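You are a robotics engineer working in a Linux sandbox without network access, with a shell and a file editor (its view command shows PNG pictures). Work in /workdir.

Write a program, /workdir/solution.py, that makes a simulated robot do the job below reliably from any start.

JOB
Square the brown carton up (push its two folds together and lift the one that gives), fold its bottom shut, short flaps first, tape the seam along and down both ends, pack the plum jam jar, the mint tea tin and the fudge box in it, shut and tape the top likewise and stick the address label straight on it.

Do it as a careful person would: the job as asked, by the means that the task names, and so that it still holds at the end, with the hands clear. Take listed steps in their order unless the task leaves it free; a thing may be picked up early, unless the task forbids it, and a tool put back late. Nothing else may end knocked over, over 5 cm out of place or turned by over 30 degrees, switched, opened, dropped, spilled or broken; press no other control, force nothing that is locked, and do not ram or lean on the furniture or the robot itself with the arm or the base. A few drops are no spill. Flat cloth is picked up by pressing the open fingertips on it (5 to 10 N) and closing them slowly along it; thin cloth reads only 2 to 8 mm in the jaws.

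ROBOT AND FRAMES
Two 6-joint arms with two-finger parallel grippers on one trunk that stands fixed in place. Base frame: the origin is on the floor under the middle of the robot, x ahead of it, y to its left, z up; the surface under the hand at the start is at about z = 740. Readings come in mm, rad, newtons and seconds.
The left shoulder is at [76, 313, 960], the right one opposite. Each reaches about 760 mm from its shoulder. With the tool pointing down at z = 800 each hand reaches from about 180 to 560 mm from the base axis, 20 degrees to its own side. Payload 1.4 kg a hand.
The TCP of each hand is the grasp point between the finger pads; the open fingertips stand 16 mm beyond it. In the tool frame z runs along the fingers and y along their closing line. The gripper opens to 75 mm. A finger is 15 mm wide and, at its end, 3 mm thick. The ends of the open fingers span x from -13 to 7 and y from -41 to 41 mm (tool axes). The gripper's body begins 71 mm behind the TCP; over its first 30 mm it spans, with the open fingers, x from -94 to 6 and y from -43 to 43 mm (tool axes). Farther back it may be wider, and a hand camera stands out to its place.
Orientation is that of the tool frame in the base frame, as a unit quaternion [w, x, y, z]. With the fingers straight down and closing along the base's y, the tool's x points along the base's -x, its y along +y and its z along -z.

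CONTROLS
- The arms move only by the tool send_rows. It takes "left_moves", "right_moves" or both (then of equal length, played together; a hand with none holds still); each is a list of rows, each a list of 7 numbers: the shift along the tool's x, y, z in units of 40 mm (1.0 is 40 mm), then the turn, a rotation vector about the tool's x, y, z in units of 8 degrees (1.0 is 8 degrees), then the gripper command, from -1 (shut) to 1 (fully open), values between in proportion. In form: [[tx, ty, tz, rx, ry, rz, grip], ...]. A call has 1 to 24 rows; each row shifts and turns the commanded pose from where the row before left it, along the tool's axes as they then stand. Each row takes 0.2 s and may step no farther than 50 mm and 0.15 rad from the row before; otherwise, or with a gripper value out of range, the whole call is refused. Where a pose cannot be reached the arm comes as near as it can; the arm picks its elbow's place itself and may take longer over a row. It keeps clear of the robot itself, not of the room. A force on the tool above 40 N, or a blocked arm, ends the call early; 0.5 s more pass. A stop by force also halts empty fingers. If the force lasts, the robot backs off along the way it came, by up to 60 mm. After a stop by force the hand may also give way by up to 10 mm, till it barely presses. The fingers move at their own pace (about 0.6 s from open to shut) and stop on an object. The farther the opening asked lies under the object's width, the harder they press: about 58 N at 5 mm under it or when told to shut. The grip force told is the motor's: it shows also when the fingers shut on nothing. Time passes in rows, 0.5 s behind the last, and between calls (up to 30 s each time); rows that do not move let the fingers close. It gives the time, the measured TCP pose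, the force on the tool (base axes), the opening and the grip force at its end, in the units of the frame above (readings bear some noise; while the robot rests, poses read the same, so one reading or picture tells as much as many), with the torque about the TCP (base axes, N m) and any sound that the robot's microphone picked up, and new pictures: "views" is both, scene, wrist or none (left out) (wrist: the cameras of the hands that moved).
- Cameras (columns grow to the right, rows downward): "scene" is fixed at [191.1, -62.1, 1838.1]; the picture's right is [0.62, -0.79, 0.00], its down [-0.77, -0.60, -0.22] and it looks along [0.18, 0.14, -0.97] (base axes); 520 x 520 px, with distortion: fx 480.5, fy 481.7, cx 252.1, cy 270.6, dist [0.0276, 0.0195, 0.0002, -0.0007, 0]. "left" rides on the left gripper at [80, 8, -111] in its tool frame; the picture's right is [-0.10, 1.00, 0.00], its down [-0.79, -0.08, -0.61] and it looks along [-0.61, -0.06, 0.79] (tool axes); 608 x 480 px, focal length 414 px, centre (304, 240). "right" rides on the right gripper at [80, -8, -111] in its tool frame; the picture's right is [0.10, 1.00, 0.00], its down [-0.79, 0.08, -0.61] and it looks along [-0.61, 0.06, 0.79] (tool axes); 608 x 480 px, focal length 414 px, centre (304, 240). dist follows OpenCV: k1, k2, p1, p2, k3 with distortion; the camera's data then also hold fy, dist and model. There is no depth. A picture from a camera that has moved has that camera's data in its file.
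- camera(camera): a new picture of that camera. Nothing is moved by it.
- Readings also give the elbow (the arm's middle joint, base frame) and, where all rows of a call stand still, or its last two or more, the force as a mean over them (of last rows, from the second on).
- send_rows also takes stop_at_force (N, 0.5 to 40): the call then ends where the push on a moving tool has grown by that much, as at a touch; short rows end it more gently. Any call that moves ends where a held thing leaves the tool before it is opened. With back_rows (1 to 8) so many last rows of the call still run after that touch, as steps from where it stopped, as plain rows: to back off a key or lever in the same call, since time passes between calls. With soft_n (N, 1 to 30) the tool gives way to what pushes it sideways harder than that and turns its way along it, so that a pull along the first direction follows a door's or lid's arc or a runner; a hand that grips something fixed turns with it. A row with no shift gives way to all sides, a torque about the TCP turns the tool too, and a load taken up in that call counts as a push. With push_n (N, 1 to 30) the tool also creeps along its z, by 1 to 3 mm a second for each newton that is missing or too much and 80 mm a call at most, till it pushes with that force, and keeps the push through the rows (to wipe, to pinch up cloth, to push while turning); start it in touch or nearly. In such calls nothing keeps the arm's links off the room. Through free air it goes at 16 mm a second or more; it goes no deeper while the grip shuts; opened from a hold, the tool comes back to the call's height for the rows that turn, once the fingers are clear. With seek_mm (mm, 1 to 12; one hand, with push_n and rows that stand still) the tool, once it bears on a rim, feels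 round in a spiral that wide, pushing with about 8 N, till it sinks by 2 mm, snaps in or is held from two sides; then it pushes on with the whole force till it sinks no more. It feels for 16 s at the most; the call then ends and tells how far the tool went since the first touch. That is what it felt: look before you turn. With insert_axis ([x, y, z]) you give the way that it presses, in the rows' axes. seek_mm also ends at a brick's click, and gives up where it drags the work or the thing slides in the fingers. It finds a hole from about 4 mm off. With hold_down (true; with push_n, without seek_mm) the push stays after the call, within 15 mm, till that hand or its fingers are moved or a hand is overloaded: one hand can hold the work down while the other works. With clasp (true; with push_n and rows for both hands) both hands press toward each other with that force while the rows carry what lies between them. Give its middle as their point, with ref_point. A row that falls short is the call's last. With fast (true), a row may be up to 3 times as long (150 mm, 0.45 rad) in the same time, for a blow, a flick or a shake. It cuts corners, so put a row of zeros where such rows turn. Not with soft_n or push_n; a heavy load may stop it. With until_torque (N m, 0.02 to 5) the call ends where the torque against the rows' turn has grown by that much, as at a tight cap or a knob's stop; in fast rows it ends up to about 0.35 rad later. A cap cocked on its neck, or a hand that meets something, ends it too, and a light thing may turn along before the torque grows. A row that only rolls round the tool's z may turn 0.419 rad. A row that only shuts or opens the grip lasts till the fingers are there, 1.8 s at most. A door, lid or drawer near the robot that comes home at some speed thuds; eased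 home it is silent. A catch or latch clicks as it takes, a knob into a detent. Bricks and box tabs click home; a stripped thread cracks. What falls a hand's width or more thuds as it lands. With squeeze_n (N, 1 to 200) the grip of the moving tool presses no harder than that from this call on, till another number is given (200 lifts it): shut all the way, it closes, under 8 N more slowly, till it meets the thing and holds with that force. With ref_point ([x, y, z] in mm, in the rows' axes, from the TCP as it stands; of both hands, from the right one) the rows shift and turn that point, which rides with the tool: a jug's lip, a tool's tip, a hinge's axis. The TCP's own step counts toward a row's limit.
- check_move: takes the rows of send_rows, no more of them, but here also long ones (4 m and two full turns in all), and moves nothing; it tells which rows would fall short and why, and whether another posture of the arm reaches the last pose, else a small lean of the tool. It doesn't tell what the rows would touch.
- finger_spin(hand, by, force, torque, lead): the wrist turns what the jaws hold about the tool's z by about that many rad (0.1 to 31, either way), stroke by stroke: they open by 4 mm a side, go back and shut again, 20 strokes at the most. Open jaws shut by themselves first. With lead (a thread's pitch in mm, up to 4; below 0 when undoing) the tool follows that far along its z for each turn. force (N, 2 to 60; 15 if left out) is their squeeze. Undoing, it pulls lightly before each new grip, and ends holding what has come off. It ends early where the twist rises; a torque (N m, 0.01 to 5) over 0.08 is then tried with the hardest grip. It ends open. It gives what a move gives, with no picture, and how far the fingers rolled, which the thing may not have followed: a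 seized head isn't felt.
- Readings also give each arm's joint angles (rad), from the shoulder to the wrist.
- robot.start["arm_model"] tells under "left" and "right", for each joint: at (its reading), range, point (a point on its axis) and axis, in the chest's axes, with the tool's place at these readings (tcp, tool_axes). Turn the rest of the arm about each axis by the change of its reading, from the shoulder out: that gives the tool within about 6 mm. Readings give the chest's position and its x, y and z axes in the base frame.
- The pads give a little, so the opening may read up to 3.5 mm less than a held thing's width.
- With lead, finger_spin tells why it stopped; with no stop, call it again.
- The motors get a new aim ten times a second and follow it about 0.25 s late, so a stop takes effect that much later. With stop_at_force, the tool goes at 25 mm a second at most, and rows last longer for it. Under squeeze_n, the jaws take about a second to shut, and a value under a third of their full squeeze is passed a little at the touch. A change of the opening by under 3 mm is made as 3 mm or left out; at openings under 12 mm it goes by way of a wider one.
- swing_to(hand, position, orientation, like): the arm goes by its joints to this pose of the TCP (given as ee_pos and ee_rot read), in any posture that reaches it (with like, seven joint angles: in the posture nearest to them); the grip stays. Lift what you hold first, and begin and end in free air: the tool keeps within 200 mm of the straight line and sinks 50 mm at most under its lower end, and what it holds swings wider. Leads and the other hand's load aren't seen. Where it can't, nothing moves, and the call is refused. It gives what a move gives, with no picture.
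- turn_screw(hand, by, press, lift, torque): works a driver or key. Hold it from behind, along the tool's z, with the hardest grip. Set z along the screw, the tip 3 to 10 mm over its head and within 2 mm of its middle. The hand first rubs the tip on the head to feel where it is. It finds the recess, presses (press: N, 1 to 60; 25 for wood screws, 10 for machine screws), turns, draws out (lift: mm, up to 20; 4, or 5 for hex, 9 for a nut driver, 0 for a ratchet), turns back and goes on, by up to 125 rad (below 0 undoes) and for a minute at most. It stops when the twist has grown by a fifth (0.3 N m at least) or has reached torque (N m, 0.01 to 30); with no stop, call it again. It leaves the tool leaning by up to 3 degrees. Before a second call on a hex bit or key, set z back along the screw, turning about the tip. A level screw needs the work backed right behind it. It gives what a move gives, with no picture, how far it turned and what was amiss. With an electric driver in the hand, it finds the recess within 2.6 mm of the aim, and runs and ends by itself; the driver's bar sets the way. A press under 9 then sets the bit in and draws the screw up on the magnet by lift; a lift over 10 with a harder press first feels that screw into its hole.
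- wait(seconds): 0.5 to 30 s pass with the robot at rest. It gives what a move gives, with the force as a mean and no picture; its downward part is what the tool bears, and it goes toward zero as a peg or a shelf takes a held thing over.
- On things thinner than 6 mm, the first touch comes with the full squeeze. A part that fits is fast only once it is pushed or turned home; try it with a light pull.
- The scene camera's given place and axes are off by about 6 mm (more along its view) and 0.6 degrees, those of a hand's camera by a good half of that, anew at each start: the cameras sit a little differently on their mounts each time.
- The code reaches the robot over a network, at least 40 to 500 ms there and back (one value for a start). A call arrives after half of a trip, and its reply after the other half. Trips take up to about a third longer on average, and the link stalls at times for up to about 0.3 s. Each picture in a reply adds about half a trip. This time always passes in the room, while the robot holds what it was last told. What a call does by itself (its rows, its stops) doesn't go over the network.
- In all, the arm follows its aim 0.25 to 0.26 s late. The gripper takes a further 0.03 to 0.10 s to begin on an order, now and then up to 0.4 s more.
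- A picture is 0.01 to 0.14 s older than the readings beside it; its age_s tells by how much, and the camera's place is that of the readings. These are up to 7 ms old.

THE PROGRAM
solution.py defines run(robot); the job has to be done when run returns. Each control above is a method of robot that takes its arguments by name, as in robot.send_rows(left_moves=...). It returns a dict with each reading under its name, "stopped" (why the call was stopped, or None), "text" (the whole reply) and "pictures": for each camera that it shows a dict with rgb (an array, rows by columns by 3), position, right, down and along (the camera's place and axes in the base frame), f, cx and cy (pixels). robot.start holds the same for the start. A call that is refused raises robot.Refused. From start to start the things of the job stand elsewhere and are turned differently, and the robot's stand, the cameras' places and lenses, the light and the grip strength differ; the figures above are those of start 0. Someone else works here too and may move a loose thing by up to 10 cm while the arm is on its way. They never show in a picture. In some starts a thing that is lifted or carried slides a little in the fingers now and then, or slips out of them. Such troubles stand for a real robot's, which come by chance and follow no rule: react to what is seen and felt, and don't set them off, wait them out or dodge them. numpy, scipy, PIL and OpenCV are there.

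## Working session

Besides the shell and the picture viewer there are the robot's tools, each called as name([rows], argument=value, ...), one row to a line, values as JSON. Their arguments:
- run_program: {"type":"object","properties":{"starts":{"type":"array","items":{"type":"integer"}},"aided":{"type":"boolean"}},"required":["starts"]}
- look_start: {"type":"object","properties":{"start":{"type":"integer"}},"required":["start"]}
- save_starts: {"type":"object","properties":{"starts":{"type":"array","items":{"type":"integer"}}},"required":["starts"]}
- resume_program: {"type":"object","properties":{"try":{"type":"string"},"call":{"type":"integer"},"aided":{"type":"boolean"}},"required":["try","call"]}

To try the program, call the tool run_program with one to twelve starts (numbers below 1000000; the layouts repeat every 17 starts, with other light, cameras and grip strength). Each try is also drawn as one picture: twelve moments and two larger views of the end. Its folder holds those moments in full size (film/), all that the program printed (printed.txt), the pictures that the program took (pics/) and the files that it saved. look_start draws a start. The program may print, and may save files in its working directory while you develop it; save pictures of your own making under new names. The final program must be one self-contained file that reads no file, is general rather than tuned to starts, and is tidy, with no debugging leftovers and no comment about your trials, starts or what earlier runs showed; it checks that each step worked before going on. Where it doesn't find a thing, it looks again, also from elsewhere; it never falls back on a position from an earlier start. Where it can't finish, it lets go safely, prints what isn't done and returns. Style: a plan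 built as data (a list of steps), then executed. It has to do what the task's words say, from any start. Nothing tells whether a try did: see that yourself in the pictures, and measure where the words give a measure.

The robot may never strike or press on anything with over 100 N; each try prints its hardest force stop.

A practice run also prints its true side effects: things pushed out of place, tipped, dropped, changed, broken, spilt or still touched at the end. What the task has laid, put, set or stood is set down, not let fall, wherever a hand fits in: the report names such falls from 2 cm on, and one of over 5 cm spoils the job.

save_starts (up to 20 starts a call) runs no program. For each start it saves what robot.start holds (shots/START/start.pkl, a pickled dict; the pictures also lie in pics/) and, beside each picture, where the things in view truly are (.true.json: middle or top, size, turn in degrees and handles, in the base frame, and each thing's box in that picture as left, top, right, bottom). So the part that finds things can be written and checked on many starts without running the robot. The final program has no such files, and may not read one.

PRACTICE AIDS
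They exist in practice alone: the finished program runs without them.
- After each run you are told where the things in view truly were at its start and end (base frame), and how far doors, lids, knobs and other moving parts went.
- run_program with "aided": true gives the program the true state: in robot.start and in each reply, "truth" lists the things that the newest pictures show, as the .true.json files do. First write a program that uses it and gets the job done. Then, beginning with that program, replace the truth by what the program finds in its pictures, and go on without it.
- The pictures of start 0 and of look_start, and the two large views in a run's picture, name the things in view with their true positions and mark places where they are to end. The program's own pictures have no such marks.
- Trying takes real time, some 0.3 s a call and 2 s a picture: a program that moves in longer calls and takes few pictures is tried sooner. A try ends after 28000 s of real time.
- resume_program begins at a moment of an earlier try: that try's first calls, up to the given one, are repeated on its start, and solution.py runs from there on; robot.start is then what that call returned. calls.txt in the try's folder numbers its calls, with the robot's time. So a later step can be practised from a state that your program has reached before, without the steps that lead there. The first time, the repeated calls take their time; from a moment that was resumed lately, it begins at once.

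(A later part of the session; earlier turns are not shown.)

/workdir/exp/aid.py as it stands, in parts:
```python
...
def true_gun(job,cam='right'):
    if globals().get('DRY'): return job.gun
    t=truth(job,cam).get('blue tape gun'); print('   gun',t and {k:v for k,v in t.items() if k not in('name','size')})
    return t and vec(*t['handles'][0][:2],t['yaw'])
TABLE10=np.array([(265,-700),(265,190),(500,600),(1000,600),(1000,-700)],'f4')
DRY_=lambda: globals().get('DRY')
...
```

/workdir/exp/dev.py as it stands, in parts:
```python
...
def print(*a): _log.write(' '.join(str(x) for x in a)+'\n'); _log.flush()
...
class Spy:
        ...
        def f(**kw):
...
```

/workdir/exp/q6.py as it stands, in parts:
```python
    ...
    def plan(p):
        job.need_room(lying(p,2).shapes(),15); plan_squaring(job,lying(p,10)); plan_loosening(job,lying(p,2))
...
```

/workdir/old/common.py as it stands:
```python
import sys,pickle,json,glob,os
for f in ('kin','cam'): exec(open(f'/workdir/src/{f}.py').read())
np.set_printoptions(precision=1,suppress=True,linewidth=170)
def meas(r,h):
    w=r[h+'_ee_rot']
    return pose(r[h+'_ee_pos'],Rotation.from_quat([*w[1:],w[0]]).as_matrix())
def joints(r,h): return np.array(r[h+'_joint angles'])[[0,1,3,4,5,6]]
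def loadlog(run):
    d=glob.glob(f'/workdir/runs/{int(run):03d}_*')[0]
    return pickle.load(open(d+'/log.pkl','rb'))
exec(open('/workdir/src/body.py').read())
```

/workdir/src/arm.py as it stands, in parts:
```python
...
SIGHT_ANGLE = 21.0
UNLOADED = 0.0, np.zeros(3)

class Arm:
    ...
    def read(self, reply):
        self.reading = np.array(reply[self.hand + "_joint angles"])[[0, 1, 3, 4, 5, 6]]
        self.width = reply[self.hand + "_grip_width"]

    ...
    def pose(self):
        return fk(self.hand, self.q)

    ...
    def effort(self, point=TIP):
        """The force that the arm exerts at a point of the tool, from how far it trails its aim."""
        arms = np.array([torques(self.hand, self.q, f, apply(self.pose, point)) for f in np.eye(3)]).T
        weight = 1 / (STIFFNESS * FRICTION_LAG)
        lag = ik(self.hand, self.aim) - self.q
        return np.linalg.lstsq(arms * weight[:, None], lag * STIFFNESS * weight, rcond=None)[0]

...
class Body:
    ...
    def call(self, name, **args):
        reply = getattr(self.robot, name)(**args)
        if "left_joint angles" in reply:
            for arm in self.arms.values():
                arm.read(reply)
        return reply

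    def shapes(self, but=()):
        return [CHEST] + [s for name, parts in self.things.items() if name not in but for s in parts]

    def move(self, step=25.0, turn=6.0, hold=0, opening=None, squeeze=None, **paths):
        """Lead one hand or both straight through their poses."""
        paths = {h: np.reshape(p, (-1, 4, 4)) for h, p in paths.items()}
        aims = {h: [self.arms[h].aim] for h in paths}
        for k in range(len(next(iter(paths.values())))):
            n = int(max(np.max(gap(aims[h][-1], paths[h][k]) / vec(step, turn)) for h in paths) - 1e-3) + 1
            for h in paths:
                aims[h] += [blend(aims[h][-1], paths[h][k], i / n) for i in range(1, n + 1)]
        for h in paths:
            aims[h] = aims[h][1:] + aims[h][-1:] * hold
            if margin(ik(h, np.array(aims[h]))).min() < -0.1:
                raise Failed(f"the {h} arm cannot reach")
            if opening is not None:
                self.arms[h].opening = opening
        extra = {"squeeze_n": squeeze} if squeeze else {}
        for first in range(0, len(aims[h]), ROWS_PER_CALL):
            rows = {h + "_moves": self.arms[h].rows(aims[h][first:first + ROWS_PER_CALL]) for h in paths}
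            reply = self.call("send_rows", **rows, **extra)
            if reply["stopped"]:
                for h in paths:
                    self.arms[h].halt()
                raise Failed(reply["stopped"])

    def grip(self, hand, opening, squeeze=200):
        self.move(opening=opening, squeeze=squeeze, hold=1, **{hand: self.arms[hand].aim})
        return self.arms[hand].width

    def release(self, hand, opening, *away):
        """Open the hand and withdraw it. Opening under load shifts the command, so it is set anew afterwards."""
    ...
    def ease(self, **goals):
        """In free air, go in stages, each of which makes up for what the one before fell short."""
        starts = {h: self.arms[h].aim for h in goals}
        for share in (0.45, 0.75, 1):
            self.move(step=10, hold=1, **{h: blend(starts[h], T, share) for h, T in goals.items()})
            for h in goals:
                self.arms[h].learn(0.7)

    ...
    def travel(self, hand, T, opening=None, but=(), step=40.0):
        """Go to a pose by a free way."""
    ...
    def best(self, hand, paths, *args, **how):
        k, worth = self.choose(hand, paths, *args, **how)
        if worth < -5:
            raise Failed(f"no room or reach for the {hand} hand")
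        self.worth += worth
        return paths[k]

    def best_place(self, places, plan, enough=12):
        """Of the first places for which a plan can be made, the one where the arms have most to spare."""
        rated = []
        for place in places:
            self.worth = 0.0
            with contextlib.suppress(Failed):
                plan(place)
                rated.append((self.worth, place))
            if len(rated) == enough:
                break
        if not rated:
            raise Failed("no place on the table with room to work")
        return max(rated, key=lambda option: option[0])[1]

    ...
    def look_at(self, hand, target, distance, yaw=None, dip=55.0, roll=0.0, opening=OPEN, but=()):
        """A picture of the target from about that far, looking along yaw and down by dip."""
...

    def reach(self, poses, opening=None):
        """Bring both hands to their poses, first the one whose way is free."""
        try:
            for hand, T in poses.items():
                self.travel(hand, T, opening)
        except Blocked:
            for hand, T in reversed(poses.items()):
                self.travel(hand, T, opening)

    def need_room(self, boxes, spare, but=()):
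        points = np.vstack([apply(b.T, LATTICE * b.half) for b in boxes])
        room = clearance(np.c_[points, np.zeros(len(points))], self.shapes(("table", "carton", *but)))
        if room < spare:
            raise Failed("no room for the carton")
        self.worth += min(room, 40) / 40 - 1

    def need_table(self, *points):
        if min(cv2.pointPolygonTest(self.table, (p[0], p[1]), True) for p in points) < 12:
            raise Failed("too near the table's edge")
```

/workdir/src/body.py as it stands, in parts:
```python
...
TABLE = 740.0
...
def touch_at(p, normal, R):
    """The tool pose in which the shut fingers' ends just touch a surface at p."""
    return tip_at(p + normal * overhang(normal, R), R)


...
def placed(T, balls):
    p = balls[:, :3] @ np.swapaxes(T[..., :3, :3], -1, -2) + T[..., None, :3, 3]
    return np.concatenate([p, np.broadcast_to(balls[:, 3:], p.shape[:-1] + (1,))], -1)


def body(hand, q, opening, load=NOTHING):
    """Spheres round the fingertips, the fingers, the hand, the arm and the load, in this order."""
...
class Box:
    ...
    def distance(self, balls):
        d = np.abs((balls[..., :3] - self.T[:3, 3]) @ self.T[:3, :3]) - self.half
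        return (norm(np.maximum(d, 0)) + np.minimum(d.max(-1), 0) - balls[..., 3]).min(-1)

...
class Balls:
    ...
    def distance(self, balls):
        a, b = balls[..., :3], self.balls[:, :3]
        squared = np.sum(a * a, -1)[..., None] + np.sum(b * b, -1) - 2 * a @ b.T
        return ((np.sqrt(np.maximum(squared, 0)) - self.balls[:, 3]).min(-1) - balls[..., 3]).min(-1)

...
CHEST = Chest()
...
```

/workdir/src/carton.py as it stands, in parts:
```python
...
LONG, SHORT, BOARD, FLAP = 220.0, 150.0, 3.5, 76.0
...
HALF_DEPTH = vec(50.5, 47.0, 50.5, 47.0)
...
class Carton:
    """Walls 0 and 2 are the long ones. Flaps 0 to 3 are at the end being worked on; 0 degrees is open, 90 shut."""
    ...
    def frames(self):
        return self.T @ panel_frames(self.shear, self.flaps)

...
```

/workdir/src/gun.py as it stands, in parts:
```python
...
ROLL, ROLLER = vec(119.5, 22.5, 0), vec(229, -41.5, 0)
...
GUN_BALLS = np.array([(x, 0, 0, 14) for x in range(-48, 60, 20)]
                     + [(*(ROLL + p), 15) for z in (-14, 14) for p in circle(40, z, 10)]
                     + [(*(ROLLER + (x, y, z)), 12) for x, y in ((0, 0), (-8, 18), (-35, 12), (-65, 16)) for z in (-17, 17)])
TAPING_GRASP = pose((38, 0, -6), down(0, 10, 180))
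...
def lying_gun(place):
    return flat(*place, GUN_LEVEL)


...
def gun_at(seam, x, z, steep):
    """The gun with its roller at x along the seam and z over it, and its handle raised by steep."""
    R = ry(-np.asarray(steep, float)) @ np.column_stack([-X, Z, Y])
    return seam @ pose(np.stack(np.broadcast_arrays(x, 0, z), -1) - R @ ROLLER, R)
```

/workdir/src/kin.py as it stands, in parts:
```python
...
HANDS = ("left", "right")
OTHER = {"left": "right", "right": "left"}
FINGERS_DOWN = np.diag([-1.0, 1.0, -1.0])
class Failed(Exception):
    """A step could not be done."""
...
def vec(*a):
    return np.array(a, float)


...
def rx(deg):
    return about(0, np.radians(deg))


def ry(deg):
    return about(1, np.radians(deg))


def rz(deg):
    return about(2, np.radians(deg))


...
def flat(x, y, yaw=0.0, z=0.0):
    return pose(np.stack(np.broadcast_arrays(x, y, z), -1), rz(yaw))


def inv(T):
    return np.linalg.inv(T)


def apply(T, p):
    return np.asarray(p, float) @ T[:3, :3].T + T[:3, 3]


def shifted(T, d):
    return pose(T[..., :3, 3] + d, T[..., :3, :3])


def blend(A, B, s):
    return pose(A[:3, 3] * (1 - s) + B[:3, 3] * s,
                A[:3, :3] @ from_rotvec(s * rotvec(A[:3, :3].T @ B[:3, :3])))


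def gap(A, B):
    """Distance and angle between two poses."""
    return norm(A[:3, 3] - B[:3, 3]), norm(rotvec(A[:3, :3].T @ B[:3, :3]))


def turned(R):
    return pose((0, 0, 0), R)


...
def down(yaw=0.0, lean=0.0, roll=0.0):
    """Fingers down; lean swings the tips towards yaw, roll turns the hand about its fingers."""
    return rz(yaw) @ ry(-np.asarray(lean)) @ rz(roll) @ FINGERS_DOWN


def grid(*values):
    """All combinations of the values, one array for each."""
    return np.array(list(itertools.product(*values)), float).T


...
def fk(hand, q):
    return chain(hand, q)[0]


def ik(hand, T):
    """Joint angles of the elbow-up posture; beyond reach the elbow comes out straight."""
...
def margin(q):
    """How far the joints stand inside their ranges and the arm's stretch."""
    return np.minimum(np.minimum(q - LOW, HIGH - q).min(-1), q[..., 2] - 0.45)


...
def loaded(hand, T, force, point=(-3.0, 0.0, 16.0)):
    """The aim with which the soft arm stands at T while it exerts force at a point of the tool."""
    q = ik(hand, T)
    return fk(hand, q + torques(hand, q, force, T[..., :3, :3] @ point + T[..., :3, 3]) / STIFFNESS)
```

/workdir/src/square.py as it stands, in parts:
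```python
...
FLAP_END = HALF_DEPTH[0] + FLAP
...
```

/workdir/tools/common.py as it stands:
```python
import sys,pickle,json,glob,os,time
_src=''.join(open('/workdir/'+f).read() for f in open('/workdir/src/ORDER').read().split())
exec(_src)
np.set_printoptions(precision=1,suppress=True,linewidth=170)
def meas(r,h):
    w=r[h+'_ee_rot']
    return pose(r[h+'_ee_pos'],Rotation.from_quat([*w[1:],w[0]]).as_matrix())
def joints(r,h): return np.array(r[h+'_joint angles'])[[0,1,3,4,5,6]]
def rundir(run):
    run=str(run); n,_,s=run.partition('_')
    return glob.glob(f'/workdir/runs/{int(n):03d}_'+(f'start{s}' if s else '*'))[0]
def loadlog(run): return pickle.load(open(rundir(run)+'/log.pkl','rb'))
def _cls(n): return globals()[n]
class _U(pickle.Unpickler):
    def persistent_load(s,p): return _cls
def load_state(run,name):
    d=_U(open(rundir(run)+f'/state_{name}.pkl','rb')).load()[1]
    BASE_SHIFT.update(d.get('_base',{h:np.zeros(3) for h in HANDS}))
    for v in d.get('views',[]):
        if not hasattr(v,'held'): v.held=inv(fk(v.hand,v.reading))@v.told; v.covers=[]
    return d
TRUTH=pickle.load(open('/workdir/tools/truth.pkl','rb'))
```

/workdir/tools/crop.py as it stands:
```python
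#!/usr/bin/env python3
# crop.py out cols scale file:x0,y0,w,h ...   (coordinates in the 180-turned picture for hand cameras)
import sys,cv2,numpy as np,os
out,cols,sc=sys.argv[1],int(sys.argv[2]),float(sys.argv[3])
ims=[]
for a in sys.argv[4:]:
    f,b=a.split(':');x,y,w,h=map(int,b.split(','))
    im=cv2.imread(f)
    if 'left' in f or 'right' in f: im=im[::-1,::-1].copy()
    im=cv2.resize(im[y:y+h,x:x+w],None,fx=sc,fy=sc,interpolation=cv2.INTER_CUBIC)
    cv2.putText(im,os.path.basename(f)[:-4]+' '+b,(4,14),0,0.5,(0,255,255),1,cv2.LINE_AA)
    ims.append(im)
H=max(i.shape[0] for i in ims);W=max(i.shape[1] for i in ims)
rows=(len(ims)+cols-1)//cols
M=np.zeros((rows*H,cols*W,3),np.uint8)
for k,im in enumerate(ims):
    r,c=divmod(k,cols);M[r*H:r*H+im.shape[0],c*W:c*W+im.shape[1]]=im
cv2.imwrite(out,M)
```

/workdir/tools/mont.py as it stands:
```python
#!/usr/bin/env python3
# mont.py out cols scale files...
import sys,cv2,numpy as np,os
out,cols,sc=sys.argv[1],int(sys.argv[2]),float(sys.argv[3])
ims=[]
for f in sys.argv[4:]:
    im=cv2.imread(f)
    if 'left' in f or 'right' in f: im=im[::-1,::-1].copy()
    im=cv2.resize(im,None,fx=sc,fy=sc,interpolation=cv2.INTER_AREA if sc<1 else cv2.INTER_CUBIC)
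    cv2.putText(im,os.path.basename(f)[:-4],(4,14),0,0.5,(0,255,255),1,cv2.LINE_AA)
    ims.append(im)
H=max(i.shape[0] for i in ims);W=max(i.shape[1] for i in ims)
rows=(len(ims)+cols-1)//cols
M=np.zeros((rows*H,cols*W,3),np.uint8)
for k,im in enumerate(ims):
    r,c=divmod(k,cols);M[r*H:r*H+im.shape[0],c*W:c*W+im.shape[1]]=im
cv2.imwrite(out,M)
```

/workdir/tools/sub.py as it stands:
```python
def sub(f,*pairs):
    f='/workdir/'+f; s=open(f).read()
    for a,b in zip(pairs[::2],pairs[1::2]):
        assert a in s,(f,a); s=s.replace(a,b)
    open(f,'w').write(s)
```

View /tmp/m.png

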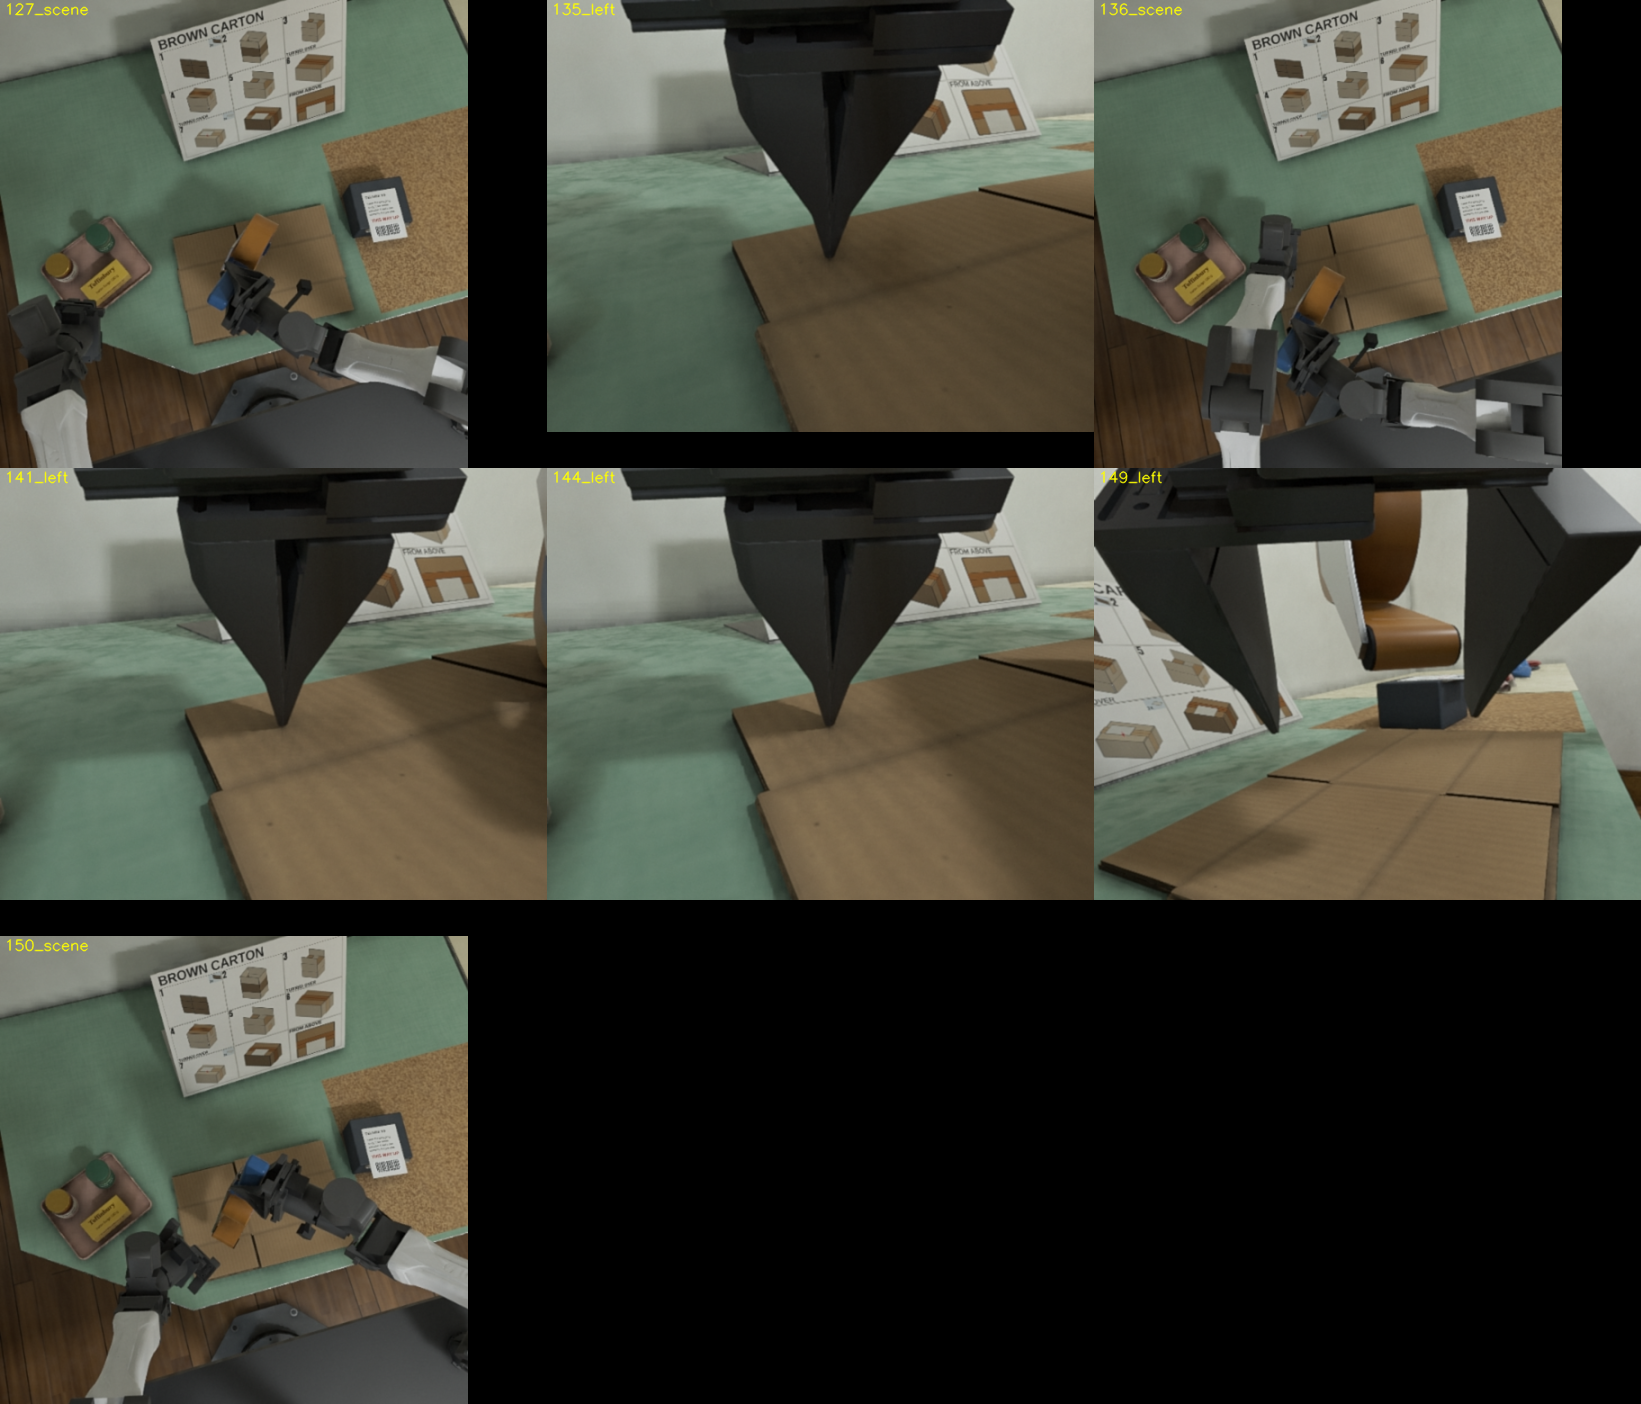

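```bash
cd /workdir; ls runs/004*/pics/*.png | xargs -n1 basename | tr '\n' ' '; tools/mont.py /tmp/m.png 4 0.6 runs/004*/pics/0{01,02,04,05,08,09,10,12}_right.png
```

```text
000_left.png 000_right.png 000_scene.png 001_right.png 002_right.png 004_right.png 005_right.png 008_right.png 009_right.png 010_right.png 012_right.png 013_right.png 014_right.png 014_scene.png 015_right.png 015_scene.png 016_left.png 016_scene.png 017_right.png 017_scene.png 018_left.png 
```

View /tmp/m.png

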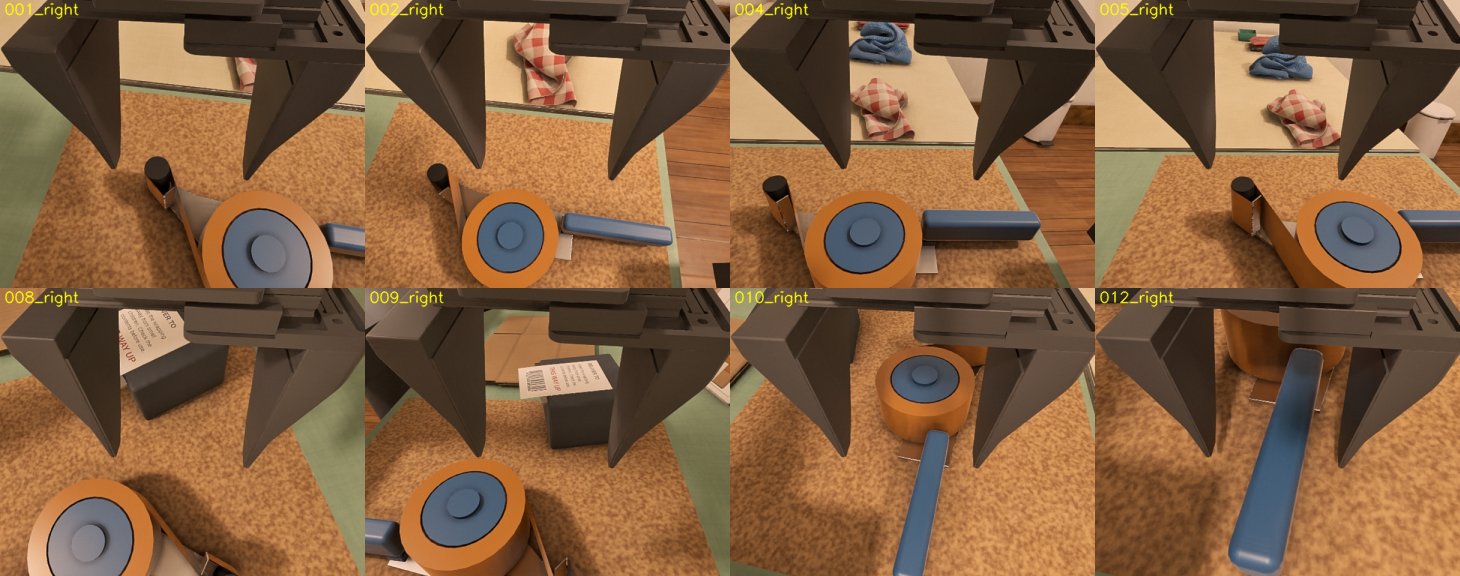

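```bash
cd /workdir && d=$(ls -d runs/004*); tools/crop.py /tmp/m.png 3 3.6 $d/pics/001_right.png:215,250,150,150 $d/pics/005_right.png:200,280,150,150 $d/pics/002_right.png:80,255,150,150
```

```text
(no output)
```

View /tmp/m.png

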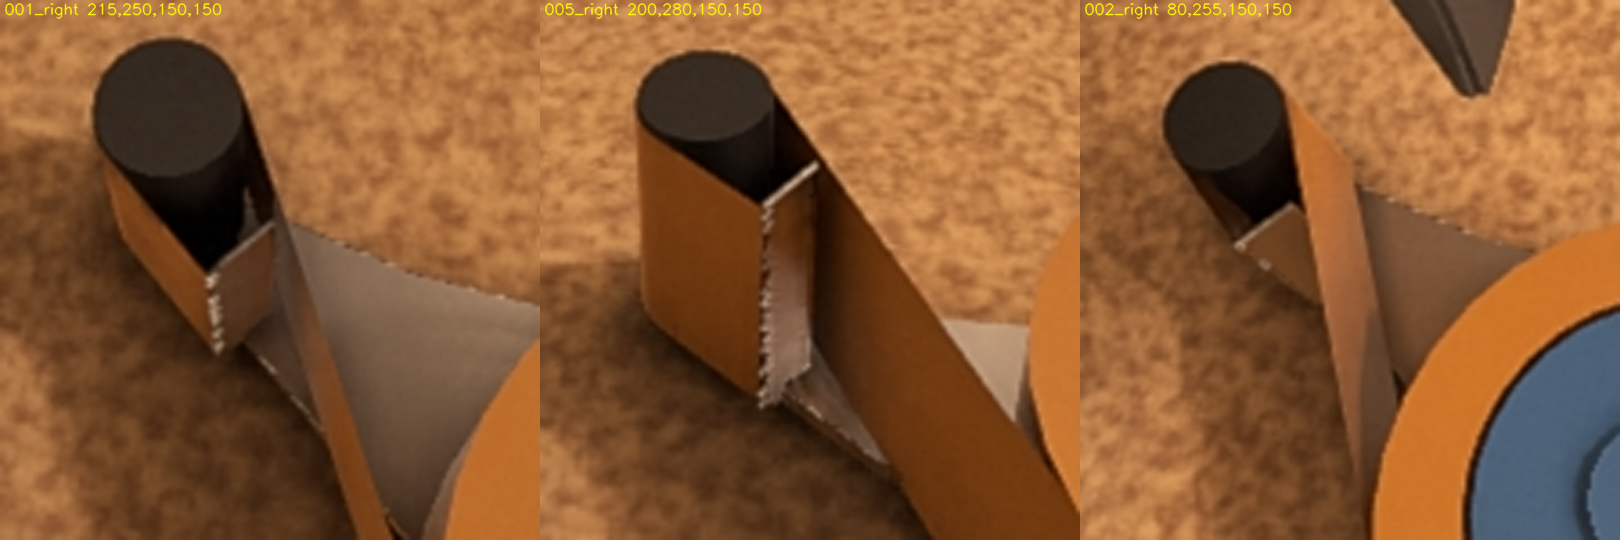

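```bash
cd /workdir && cat > exp/g2.py <<'E'
RESUME=('32','held')
def main(job):
    seam=flat(450,20,135,752); P=apply(inv(TAPING_GRASP),ROLLER)
    L=touch_at(vec(530,160,746),Z,down(-45,50))
    job.travel('left',shifted(L,30*Z),0); job.move(step=8,left=[L,loaded('left',L,-14*Z)])
    def aim(x,z,st,f): return loaded('right',gun_at(seam,x,z,st)@TAPING_GRASP,seam[:3,:3]@vec(f[0],0,f[1]),P)
    def go(*ks):
        job.move(step=6,turn=4,hold=1,right=[aim(*k) for k in ks]); G=job.arms['right'].pose@inv(TAPING_GRASP); r=job.robot.last
        a=job.arms['right']
        print(job.robot.n,ks[-1],apply(inv(seam),apply(G,ROLLER)),'st %.0f'%np.degrees(np.arctan2(-G[2,0],G[2,1])),'F',a.effort(P)@seam[:3,:3],np.array(r['right_contact_force'])@seam[:3,:3])
    go((-80,35,70,(0,0)),(-80,12.5,70,(0,0)),(-80,12.5,70,(0,-9)))
    go((-50,12.5,70,(0,-9))); job.call('camera',camera='scene')
    go((-50,12.5,70,(0,-16))); job.call('wait',seconds=2)
    go((-20,12.5,70,(0,-16)))
    go((10,12.5,70,(0,-16))); job.call('camera',camera='scene'); true_gun(job,'scene')
    go((10,12.5,70,(0,-8)),(10,12.5,118,(0,-8)))
    go((10,12.5,70,(0,-8)),(50,12.5,60,(0,-8)))
    go((80,12.5,40,(0,-8)))
    go((80,12.5,40,(0,0)),(90,60,40,(0,0)))
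    if not DRY_():
        job.move(left=shifted(L,50*Z)); job.look_at('left',vec(450,20,750),260,-80,45)
E
tools/b exp/g2.py 10
```

```text
resume 032_start10 call 100
```

resume_program(try="032_start10", call=100, aided=true)

```text
start 10: the program ran to its end; ended at 176 s after 7 calls; force stops 0; side effects: pk gun is still touched; picture: runs/034_start10/film.png
truly, at the start (base frame, mm): brown carton middle [449.0, 54.0, 742.0], turned -93.0 degrees; plum jam jar middle [568.0, 406.0, 778.0], turned -66.0 degrees; brown carton inside top [404.0, 57.0, 818.0], turned -93.0 degrees; mint tea tin middle [611.0, 310.0, 779.0], turned -66.0 degrees; fudge box middle [513.0, 320.0, 764.0], turned -64.0 degrees; address label middle [485.0, -311.0, 815.0], turned -96.0 degrees; brown carton back bottom flap middle [352.0, -91.0, 751.0], turned to 0.0 degrees (shut 90.0, open 0.0); brown carton back wall middle [441.0, -95.0, 751.0], turned to 178.0 degrees (shut 90.0, open 0.0); brown carton front bottom flap middle [360.0, 59.0, 742.0], turned to 0.0 degrees (shut 90.0, open 0.0); brown carton left bottom flap middle [366.0, 94.0, 748.0], turned to 0.0 degrees (shut 90.0, open 0.0); brown carton left wall middle [451.0, 89.0, 748.0], turned to 2.0 degrees (shut 90.0, open 0.0); brown carton back top flap middle [530.0, -100.0, 751.0], turned to 0.0 degrees (shut 90.0, open 0.0); brown carton front top flap middle [538.0, 50.0, 742.0], turned to 0.0 degrees (shut 90.0, open 0.0); brown carton left top flap middle [536.0, 85.0, 748.0], turned to 0.0 degrees (shut 90.0, open 0.0); label feeder middle [511.0, -314.0, 777.0], turned -96.0 degrees
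truly, at the end (base frame, mm): brown carton middle [449.0, 54.0, 742.0], turned -93.0 degrees; plum jam jar middle [568.0, 406.0, 778.0], turned -66.0 degrees; brown carton inside top [404.0, 57.0, 819.0], turned -93.0 degrees; mint tea tin middle [611.0, 310.0, 779.0], turned -66.0 degrees; fudge box middle [513.0, 320.0, 764.0], turned -64.0 degrees; address label middle [485.0, -311.0, 815.0], turned -96.0 degrees; blue tape gun middle [490.0, -32.0, 915.0], turned -41.0 degrees; brown carton left top flap middle [536.0, 85.0, 748.0], turned to 0.0 degrees (shut 90.0, open 0.0); brown carton left wall middle [451.0, 89.0, 748.0], turned to 2.0 degrees (shut 90.0, open 0.0); brown carton front top flap middle [538.0, 50.0, 742.0], turned to 0.0 degrees (shut 90.0, open 0.0); brown carton left bottom flap middle [366.0, 94.0, 748.0], turned to 0.0 degrees (shut 90.0, open 0.0); gift tray middle [554.0, 339.0, 746.0], turned -66.0 degrees; brown carton front bottom flap middle [360.0, 59.0, 742.0], turned to 0.0 degrees (shut 90.0, open 0.0); brown carton back wall middle [441.0, -95.0, 751.0], turned to 178.0 degrees (shut 90.0, open 0.0); brown carton back top flap middle [530.0, -100.0, 751.0], turned to 0.4 degrees (shut 90.0, open 0.0); brown carton back bottom flap middle [352.0, -91.0, 751.0], turned to 0.0 degrees (shut 90.0, open 0.0)
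truly, parts that move: brown carton back bottom flap turns from 90 (shut) to 0 (open) degrees: 0 at the start, 0 to 0 on the way, 0 at the end; brown carton back wall turns from 90 (shut) to 0 (open) degrees: 178 at the start, 178 to 178 on the way, 178 at the end; brown carton front bottom flap turns from 90 (shut) to 0 (open) degrees: 0 at the start, 0 to 0 on the way, 0 at the end; brown carton left bottom flap turns from 90 (shut) to 0 (open) degrees: 0 at the start, 0 to 0 on the way, 0 at the end; brown carton left wall turns from 90 (shut) to 0 (open) degrees: 2 at the start, 2 to 2 on the way, 2 at the end; brown carton back top flap turns from 90 (shut) to 0 (open) degrees: 0 at the start, 0 to 0.4 on the way, 0.4 at the end; brown carton front top flap turns from 90 (shut) to 0 (open) degrees: 0 at the start, 0 to 0 on the way, 0 at the end; brown carton left top flap turns from 90 (shut) to 0 (open) degrees: 0 at the start, 0 to 0 on the way, 0 at the end
```

```bash
cd /workdir && cat $(tools/last)/out.txt | cut -c1-260; d=$(tools/last); tools/mont.py /tmp/m.png 2 1 $(ls $d/pics/*.png | tail -2)
```

```text
104 (-80, 12.5, 70, (0, -9)) [-75.5  -0.1  12.4] st 71 F [-0.5  0.1 -9.6] [-0.1  0.5  6.5]
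105 (-50, 12.5, 70, (0, -9)) [-58.7   0.7  14.1] st 69 F [ 0.4 -0.2 -9.3] [-1.6 -3.3  4.4]
  STOP 107 stopped in row 14 (right hand): the arm was blocked; the commanded pose is now the measured one
Traceback (most recent call last):
  File "solution.py", line 1299, in run
    try: main(job)
         ~~~~^^^^^
  File "solution.py", line 1377, in main
    go((-50,12.5,70,(0,-16))); job.call('wait',seconds=2)
    ~~^^^^^^^^^^^^^^^^^^^^^^^
  File "solution.py", line 1372, in go
    job.move(step=6,turn=4,hold=1,right=[aim(*k) for k in ks]); G=job.arms['right'].pose@inv(TAPING_GRASP); r=job.robot.last
    ~~~~~~~~^^^^^^^^^^^^^^^^^^^^^^^^^^^^^^^^^^^^^^^^^^^^^^^^^^
  File "solution.py", line 558, in move
    raise Failed(reply["stopped"])
<run_path>.Failed: stopped in row 14 (right hand): the arm was blocked; the commanded pose is now the measured one
```

View /tmp/m.png

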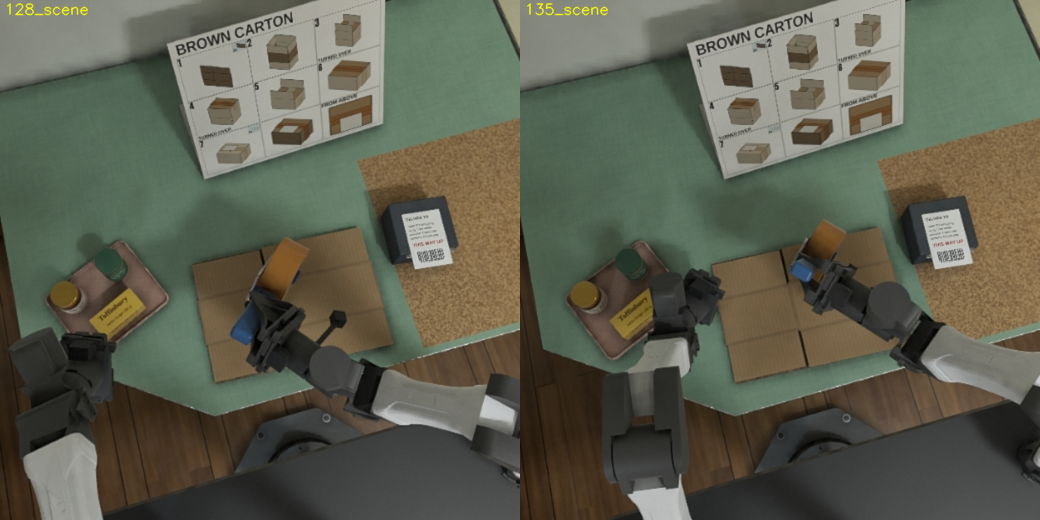

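```bash
cd /workdir && python3 - <<'E'
exec(open('/workdir/tools/common.py').read())
P=apply(inv(TAPING_GRASP),ROLLER)
T=gun_at(flat(450,20,135,752),-50,12.5,70)@TAPING_GRASP
for f in (9,12,14,16): print(f,gap(T,loaded('right',T,-f*Z,P)),np.degrees(ik('right',loaded('right',T,-f*Z,P))-ik('right',T)))
print(loadlog(34)[-1]['r']['right_contact_force'])
E
python3 - <<'E'
import re
s=open('/workdir/exp/g2.py').read()
a=s.index("    go((-80,35"); b=s.index("    if not DRY_")
s=s[:a]+'''    go((-80,35,70,(0,0)),(-80,12.5,70,(0,0)),(-80,12.5,70,(0,-12))); job.call('wait',seconds=2)
    go((-40,12.5,70,(0,-12)))
    go((0,12.5,70,(0,-12))); true_gun(job,'scene')
    go((0,12.5,70,(0,-8)),(0,12.5,120,(0,-8)))
    go((0,12.5,70,(0,-8)),(40,12.5,50,(0,-8)))
    go((80,12.5,20,(0,-8)))
    go((80,12.5,20,(0,0)),(90,60,30,(0,0)))
'''+s[b:]
open('/workdir/exp/g2.py','w').write(s)
E
tools/b exp/g2.py 10
```

```text
9 (np.float64(97.66862604696158), np.float64(17.903578352529944)) [-0.   3.2  2.7 11.8 -0.3  2.1]
12 (np.float64(129.5009006947887), np.float64(23.87244543408157)) [-0.   4.2  3.5 15.7 -0.3  2.8]
14 (np.float64(150.44510987724854), np.float64(27.851773478897865)) [-0.   4.9  4.1 18.3 -0.4  3.3]
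16 (np.float64(171.13769521417507), np.float64(31.831088294409284)) [-0.   5.6  4.7 21.  -0.5  3.8]
[-1.1, -1.4, 1.5]
resume 032_start10 call 100
```

resume_program(try="032_start10", call=100, aided=true)

```text
start 10: the program ran to its end; ended at 211 s after 17 calls; force stops 0; side effects: pk gun is still touched; picture: runs/035_start10/film.png
truly, at the start (base frame, mm): brown carton middle [449.0, 54.0, 742.0], turned -93.0 degrees; plum jam jar middle [568.0, 406.0, 778.0], turned -66.0 degrees; brown carton inside top [404.0, 57.0, 818.0], turned -93.0 degrees; mint tea tin middle [611.0, 310.0, 779.0], turned -66.0 degrees; fudge box middle [513.0, 320.0, 764.0], turned -64.0 degrees; address label middle [485.0, -311.0, 815.0], turned -96.0 degrees; brown carton back bottom flap middle [352.0, -91.0, 751.0], turned to 0.0 degrees (shut 90.0, open 0.0); brown carton back wall middle [441.0, -95.0, 751.0], turned to 178.0 degrees (shut 90.0, open 0.0); brown carton front bottom flap middle [360.0, 59.0, 742.0], turned to 0.0 degrees (shut 90.0, open 0.0); brown carton left bottom flap middle [366.0, 94.0, 748.0], turned to 0.0 degrees (shut 90.0, open 0.0); brown carton left wall middle [451.0, 89.0, 748.0], turned to 2.0 degrees (shut 90.0, open 0.0); brown carton back top flap middle [530.0, -100.0, 751.0], turned to 0.0 degrees (shut 90.0, open 0.0); brown carton front top flap middle [538.0, 50.0, 742.0], turned to 0.0 degrees (shut 90.0, open 0.0); brown carton left top flap middle [536.0, 85.0, 748.0], turned to 0.0 degrees (shut 90.0, open 0.0); label feeder middle [511.0, -314.0, 777.0], turned -96.0 degrees
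truly, at the end (base frame, mm): plum jam jar middle [568.0, 406.0, 778.0], turned -66.0 degrees; brown carton inside top [404.0, 57.0, 818.0], turned -93.0 degrees; mint tea tin middle [611.0, 310.0, 779.0], turned -66.0 degrees; fudge box middle [513.0, 320.0, 764.0], turned -64.0 degrees; address label middle [485.0, -311.0, 815.0], turned -96.0 degrees; blue tape gun middle [333.0, 128.0, 926.0], turned -44.0 degrees; brown carton left wall middle [451.0, 90.0, 748.0], turned to 2.0 degrees (shut 90.0, open 0.0); brown carton left top flap middle [536.0, 85.0, 748.0], turned to 0.0 degrees (shut 90.0, open 0.0); brown carton front top flap middle [538.0, 50.0, 742.0], turned to 0.0 degrees (shut 90.0, open 0.0); brown carton left bottom flap middle [366.0, 94.0, 748.0], turned to 0.4 degrees (shut 90.0, open 0.0); brown carton front bottom flap middle [360.0, 59.0, 742.0], turned to 0.0 degrees (shut 90.0, open 0.0); gift tray middle [554.0, 339.0, 746.0], turned -66.0 degrees; brown carton back wall middle [441.0, -95.0, 751.0], turned to 178.0 degrees (shut 90.0, open 0.0); brown carton back top flap middle [530.0, -100.0, 751.0], turned to 0.5 degrees (shut 90.0, open 0.0); brown carton back bottom flap middle [352.0, -91.0, 751.0], turned to 0.0 degrees (shut 90.0, open 0.0)
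truly, parts that move: brown carton back bottom flap turns from 90 (shut) to 0 (open) degrees: 0 at the start, 0 to 0 on the way, 0 at the end; brown carton back wall turns from 90 (shut) to 0 (open) degrees: 178 at the start, 178 to 178 on the way, 178 at the end; brown carton front bottom flap turns from 90 (shut) to 0 (open) degrees: 0 at the start, 0 to 0 on the way, 0 at the end; brown carton left bottom flap turns from 90 (shut) to 0 (open) degrees: 0 at the start, 0 to 0.4 on the way, 0.4 at the end; brown carton left wall turns from 90 (shut) to 0 (open) degrees: 2 at the start, 2 to 2 on the way, 2 at the end; brown carton back top flap turns from 90 (shut) to 0 (open) degrees: 0 at the start, 0 to 0.5 on the way, 0.5 at the end; brown carton front top flap turns from 90 (shut) to 0 (open) degrees: 0 at the start, 0 to 0 on the way, 0 at the end; brown carton left top flap turns from 90 (shut) to 0 (open) degrees: 0 at the start, 0 to 0 on the way, 0 at the end
```

```bash
cd /workdir && cat $(tools/last)/out.txt | cut -c1-260; d=$(tools/last); tools/mont.py /tmp/m.png 2 1 $(ls $d/pics/*.png | tail -2)
```

```text
104 (-80, 12.5, 70, (0, -12)) [-72.9   2.9  10.1] st 71 F [ -0.7  -0.8 -13.3] [-0.   2.1  9.6]
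106 (-40, 12.5, 70, (0, -12)) [-53.7   5.3  12.2] st 68 F [  0.6  -0.9 -12.9] [-1.5 -2.1  7.9]
107 (0, 12.5, 70, (0, -12)) [-18.8   8.6  11.6] st 67 F [  0.7  -1.8 -14. ] [-1.3 -1.3  7.8]
   gun {'centre': [459.0, -5.0, 914.0], 'yaw': -46.0, 'tilt': 91, 'foot_top_z': [749.0, 1080.0], 'handles': [[421.0, 34.0, 993.0]]}
110 (0, 12.5, 120, (0, -8)) [-22.7 -21.3  21.9] st 116 F [ 0.9  1.1 -8.4] [ 2.3 -0.6  4. ]
112 (40, 12.5, 50, (0, -8)) [30.7  7.9 12. ] st 48 F [-0.1 -1.1 -9.2] [-1.4  2.   5.1]
  NOTE 113 right hand out of reach, approached as far as the arm can: row 19 (row 19: the arm would meet the robot's body; short by 5.0 mm and 0.017 rad)
113 (80, 12.5, 20, (0, -8)) [66.7  8.7  7.4] st 23 F [ 4.   3.  -1.9] [-2.8  2.8  5.1]
114 (90, 60, 30, (0, 0)) [74.8  4.  57.3] st 33 F [5.1 5.4 7.9] [ 3.9 -3.6 -5.8]
```

View /tmp/m.png

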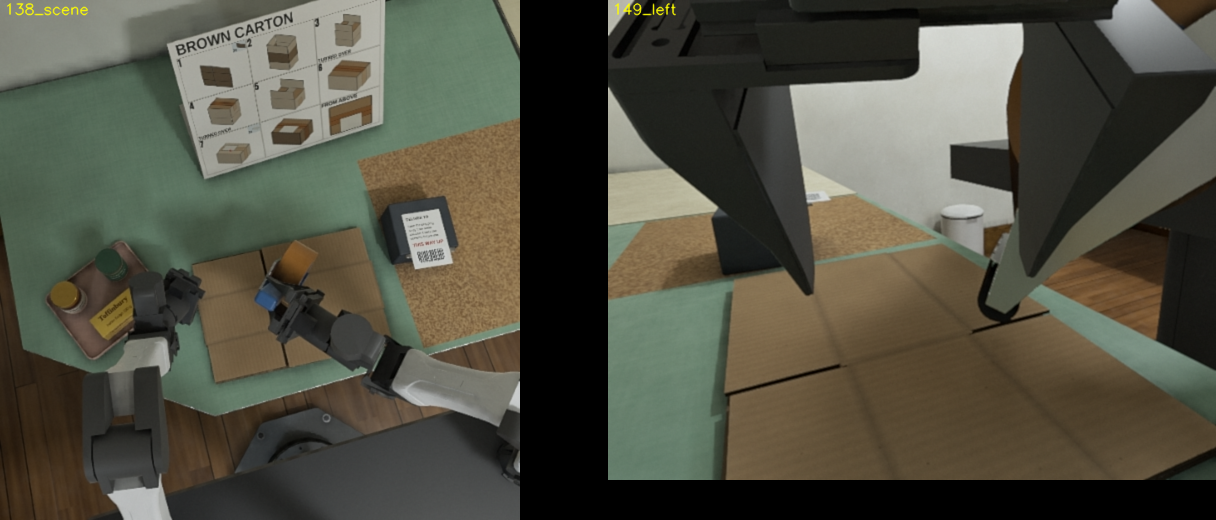

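```bash
cd /workdir && python3 - <<'E'
exec(open('/workdir/tools/common.py').read())
load_state(32,'held')
P=apply(inv(TAPING_GRASP),ROLLER)
seam=flat(450,20,135,752)
A=loaded('right',gun_at(seam,40,12.5,50)@TAPING_GRASP,-8*Z,P);B=loaded('right',gun_at(seam,80,12.5,20)@TAPING_GRASP,-8*Z,P)
n=int(np.max(gap(A,B)/vec(6,4)))+1; print(n)
for k in (17,18,19,20):
    q=ik('right',blend(A,B,k/n)); b=body('right',q,22); d=[CHEST.distance(x[None]) for x in b]; print(k,min(d),np.argmin(d),len(b),b[np.argmin(d)])
E
cat > src/turn.py <<'E'

# ---------------------------------------------------------------- turning the carton

def upright(place, shut_below=False):
    """The frame of a carton that stands at place (x, y, yaw), on its open flaps or on its shut end."""
    return flat(*place, TABLE + (HALF_DEPTH[0] + BOARD if shut_below else FLAP_END))


def corners(carton):
    return np.vstack([apply(b.T, grid((-1, 1), (-1, 1), (-1, 1)).T * b.half) for b in carton.shapes()])


def tumbling(carton, goal, lifts):
    """The carton on its way to the goal, its lowest corner that high over the table."""
    way = [Carton(blend(carton.T, goal, s), carton.shear, carton.flaps) for s in np.linspace(0, 1, len(lifts))]
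    for c, lift in zip(way, lifts):
        c.T = shifted(c.T, (TABLE + lift - corners(c)[:, 2].min()) * Z)
    return way


def plan_standing_up(job, carton, place):
    way = tumbling(carton, upright(place), (0, 5, 15, 20, 20, 15, 0))
    for c in way[1:]:
        job.need_room(c.shapes(), 10)
    job.need_table(*corners(way[-1]))
    along, slant, side, first, last = grid((-35, 0, 35), range(-60, 61, 10), (90, -90), (-8, -16, -24), (-8, 0, 8, 14))
    cost = abs(along) / 100 + abs(slant) / 120 + abs(first) / 40 + abs(last) / 20
    grasp = pose(np.c_[along, 0 * along - BOARD / 2, 0 * along + FLAP - 22], ry(slant) @ rz(side - 90) @ FINGERS_DOWN)
    bends = np.outer((1, 0.6, 0.2, 0, 0, 0, 0), first) + np.outer((0, 0, 0, 0, 0.3, 0.7, 1), last)
    poses = [c.frames()[6] @ turned(rx(-b)) @ grasp for c, b in zip(way, bends)]
    poses[0] = pose((way[0].frames()[6] @ grasp)[:, :3, 3], poses[0][:, :3, :3])
    paths = np.stack([poses[0] @ pose(-60 * Z), *poses, poses[-1] @ pose(-60 * Z)], 1)
    walls = [c.shapes(but=(6,)) for c in (way[0], *way, way[-1])]
    return job.best_hand(lambda hand: job.best(hand, paths, 40, cost, also=walls, but=("arm", "carton")))


def stand_up(job, place):
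    """Pinch the upper long flap of the bottom and stand the carton on its other end."""
    hand, path = plan_standing_up(job, job.carton, place)
    job.park(OTHER[hand])
    job.travel(hand, path[0], 40)
    job.ease(**{hand: path[1]})
    if not 1 < job.grip(hand, 0) < 7:
        job.release(hand, 40, path[0])
        raise Failed("the fingers missed the flap")
    job.move(step=14, turn=4, hold=1, **{hand: path[2:-1]})
    job.release(hand, 30, path[-1])
E
cat > /tmp/s.py <<'E'
exec(open('/workdir/tools/sub.py').read())
sub('src/arm.py','''    def best_place(self''','''    def best_hand(self, plan):
        """The hand for which the plan has most to spare, and that plan."""
        before, rated = self.worth, []
        for hand in HANDS:
            self.worth = before
            with contextlib.suppress(Failed):
                made = plan(hand)
                rated.append((self.worth, hand, made))
        if not rated:
            raise Failed("no room or reach for either hand")
        self.worth, hand, made = max(rated, key=lambda option: option[0])
        return hand, made

    def best_place(self''','''    def reach(self''','''    def park(self, hand):
        """Take a hand out of the way, to where its camera still sees the work."""
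        self.travel(hand, fk(hand, PARKED))

    def reach(self''','''UNLOADED =''','''PARKED = vec(-0.1, -0.35, 1.75, 0.95, 1.2, 0.0)
UNLOADED =''','''            if reply["stopped"]:
''','''            if reply["stopped"] or opening is None and "out of reach" in reply["text"]:
''','''raise Failed(reply["stopped"])''','''raise Failed(reply["stopped"] or "the arm fell short of its way")''')
E
python3 /tmp/s.py; echo src/turn.py >> src/ORDER
python3 - <<'E'
exec(open('/workdir/tools/common.py').read())
d=load_state(29,'square')
for h in HANDS: print(fk(h,PARKED))
for h,s in zip(HANDS,(1,-1)):
    for p,R in (((260,s*340,1060),down(-s*35,45)),((280,s*330,1080),down(-s*45,50))):
        q=ik(h,pose(p,R)); print(h,np.round(q,2).tolist(),CHEST.distance(body(h,q,75)))
print(d['carton'].T, d['carton'].frames()[6])
E
```

```text
21
17 -43.34564824509539 47 69 [162.8 128.4 883.7  31. ]
18 -47.504237990597176 47 69 [158.7 132.8 879.5  31. ]
19 -51.67658580566069 47 69 [154.6 137.2 875.3  31. ]
20 -55.86174367281001 47 69 [150.6 141.6 871.1  31. ]
[[  -0.7    0.2    0.7  344. ]
 [  -0.1    1.    -0.3  272.6]
 [  -0.7   -0.3   -0.7 1122.3]
 [   0.     0.     0.     1. ]]
[[  -0.7   -0.2    0.7  369.5]
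 [   0.1    1.     0.3 -272.7]
 [  -0.7    0.3   -0.7 1121.8]
 [   0.     0.     0.     1. ]]
left [-0.54, -0.48, 1.98, 1.26, 0.87, -1.01] 123.52358340905471
left [-0.54, -0.35, 1.85, 1.36, 0.73, -1.19] 128.84903415445456
right [-0.64, -0.53, 1.99, 1.37, 0.84, -1.13] 120.23807356822817
right [-0.61, -0.41, 1.87, 1.47, 0.72, -1.3] 126.33671348050575
[[ -0.1  -0.   -1.  439.1]
 [ -1.    0.    0.1  59.5]
 [  0.    1.   -0.  818.9]
 [  0.    0.    0.    1. ]] [[  0.1   0.   -1.  389.5]
 [  1.   -0.    0.1  69.6]
 [ -0.   -1.   -0.  893.8]
 [  0.    0.    0.    1. ]]
```

```bash
cd /workdir && python3 - <<'E'
exec(open('/workdir/tools/common.py').read())
for p,R in (((300,310,1040),down(-45,42)),((300,310,1040),down(-45,48))):
    q=ik('left',pose(p,R)); print(np.round(q,2).tolist(),CHEST.distance(body('left',q,75)),margin(q))
E
sed -i 's/^PARKED = .*/PARKED = vec(-0.55, -0.33, 1.92, 1.12, 0.78, -1.02)/' src/arm.py
cat > exp/t1.py <<'E'
RESUME=('29','square')
def main(job):
    job.table=TABLE10; job.gun=job.gun_home=vec(380,-511,1); job.things['gun']=[Balls(placed(lying_gun(job.gun),GUN_BALLS))]
    for p in ((440,20,-30),(470,0,-30),(470,40,-30),(440,60,-30),(440,20,-45),(440,20,-90)):
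        job.worth=0
        try: h,P=plan_standing_up(job,job.carton,p); print('#',p,h,'%.2f'%job.worth,P[1,:3,2],P[-2,:3,2],P[-2,:3,3])
        except Failed as e: print('#',p,e)
E
time tools/b exp/t1.py 10
```

```text
[-0.34, -0.38, 1.96, 1.19, 0.92, -1.0] 122.24674824725548 0.348696684281931
[-0.42, -0.41, 2.02, 1.15, 0.81, -1.05] 120.8689520111518 0.3854596154882126
resume 029_start10 call 124
# (440, 20, -30) left -1.41 [ 0.8 -0.5 -0.4] [ 0.3 -0.2 -0.9] [475.5  88.  971. ]
# (470, 0, -30) left -1.89 [ 0.7 -0.6 -0.4] [ 0.4 -0.2 -0.9] [535.8  50.5 971. ]
# (470, 40, -30) left -1.89 [ 0.7 -0.6 -0.4] [ 0.4 -0.2 -0.9] [535.8  90.5 971. ]
# (440, 60, -30) left -1.41 [ 0.8 -0.5 -0.4] [ 0.3 -0.2 -0.9] [475.5 128.  971. ]
# (440, 20, -45) left -1.81 [ 0.8 -0.5 -0.4] [ 0.3 -0.1 -0.9] [486.6  71.2 970.7]
# (440, 20, -90) right -1.55 [ 0.9  0.4 -0.4] [ 0.2  0.5 -0.8] [503.6  23.3 969.8]
real	0m1.760s
user	0m1.823s
sys	0m0.098s
```

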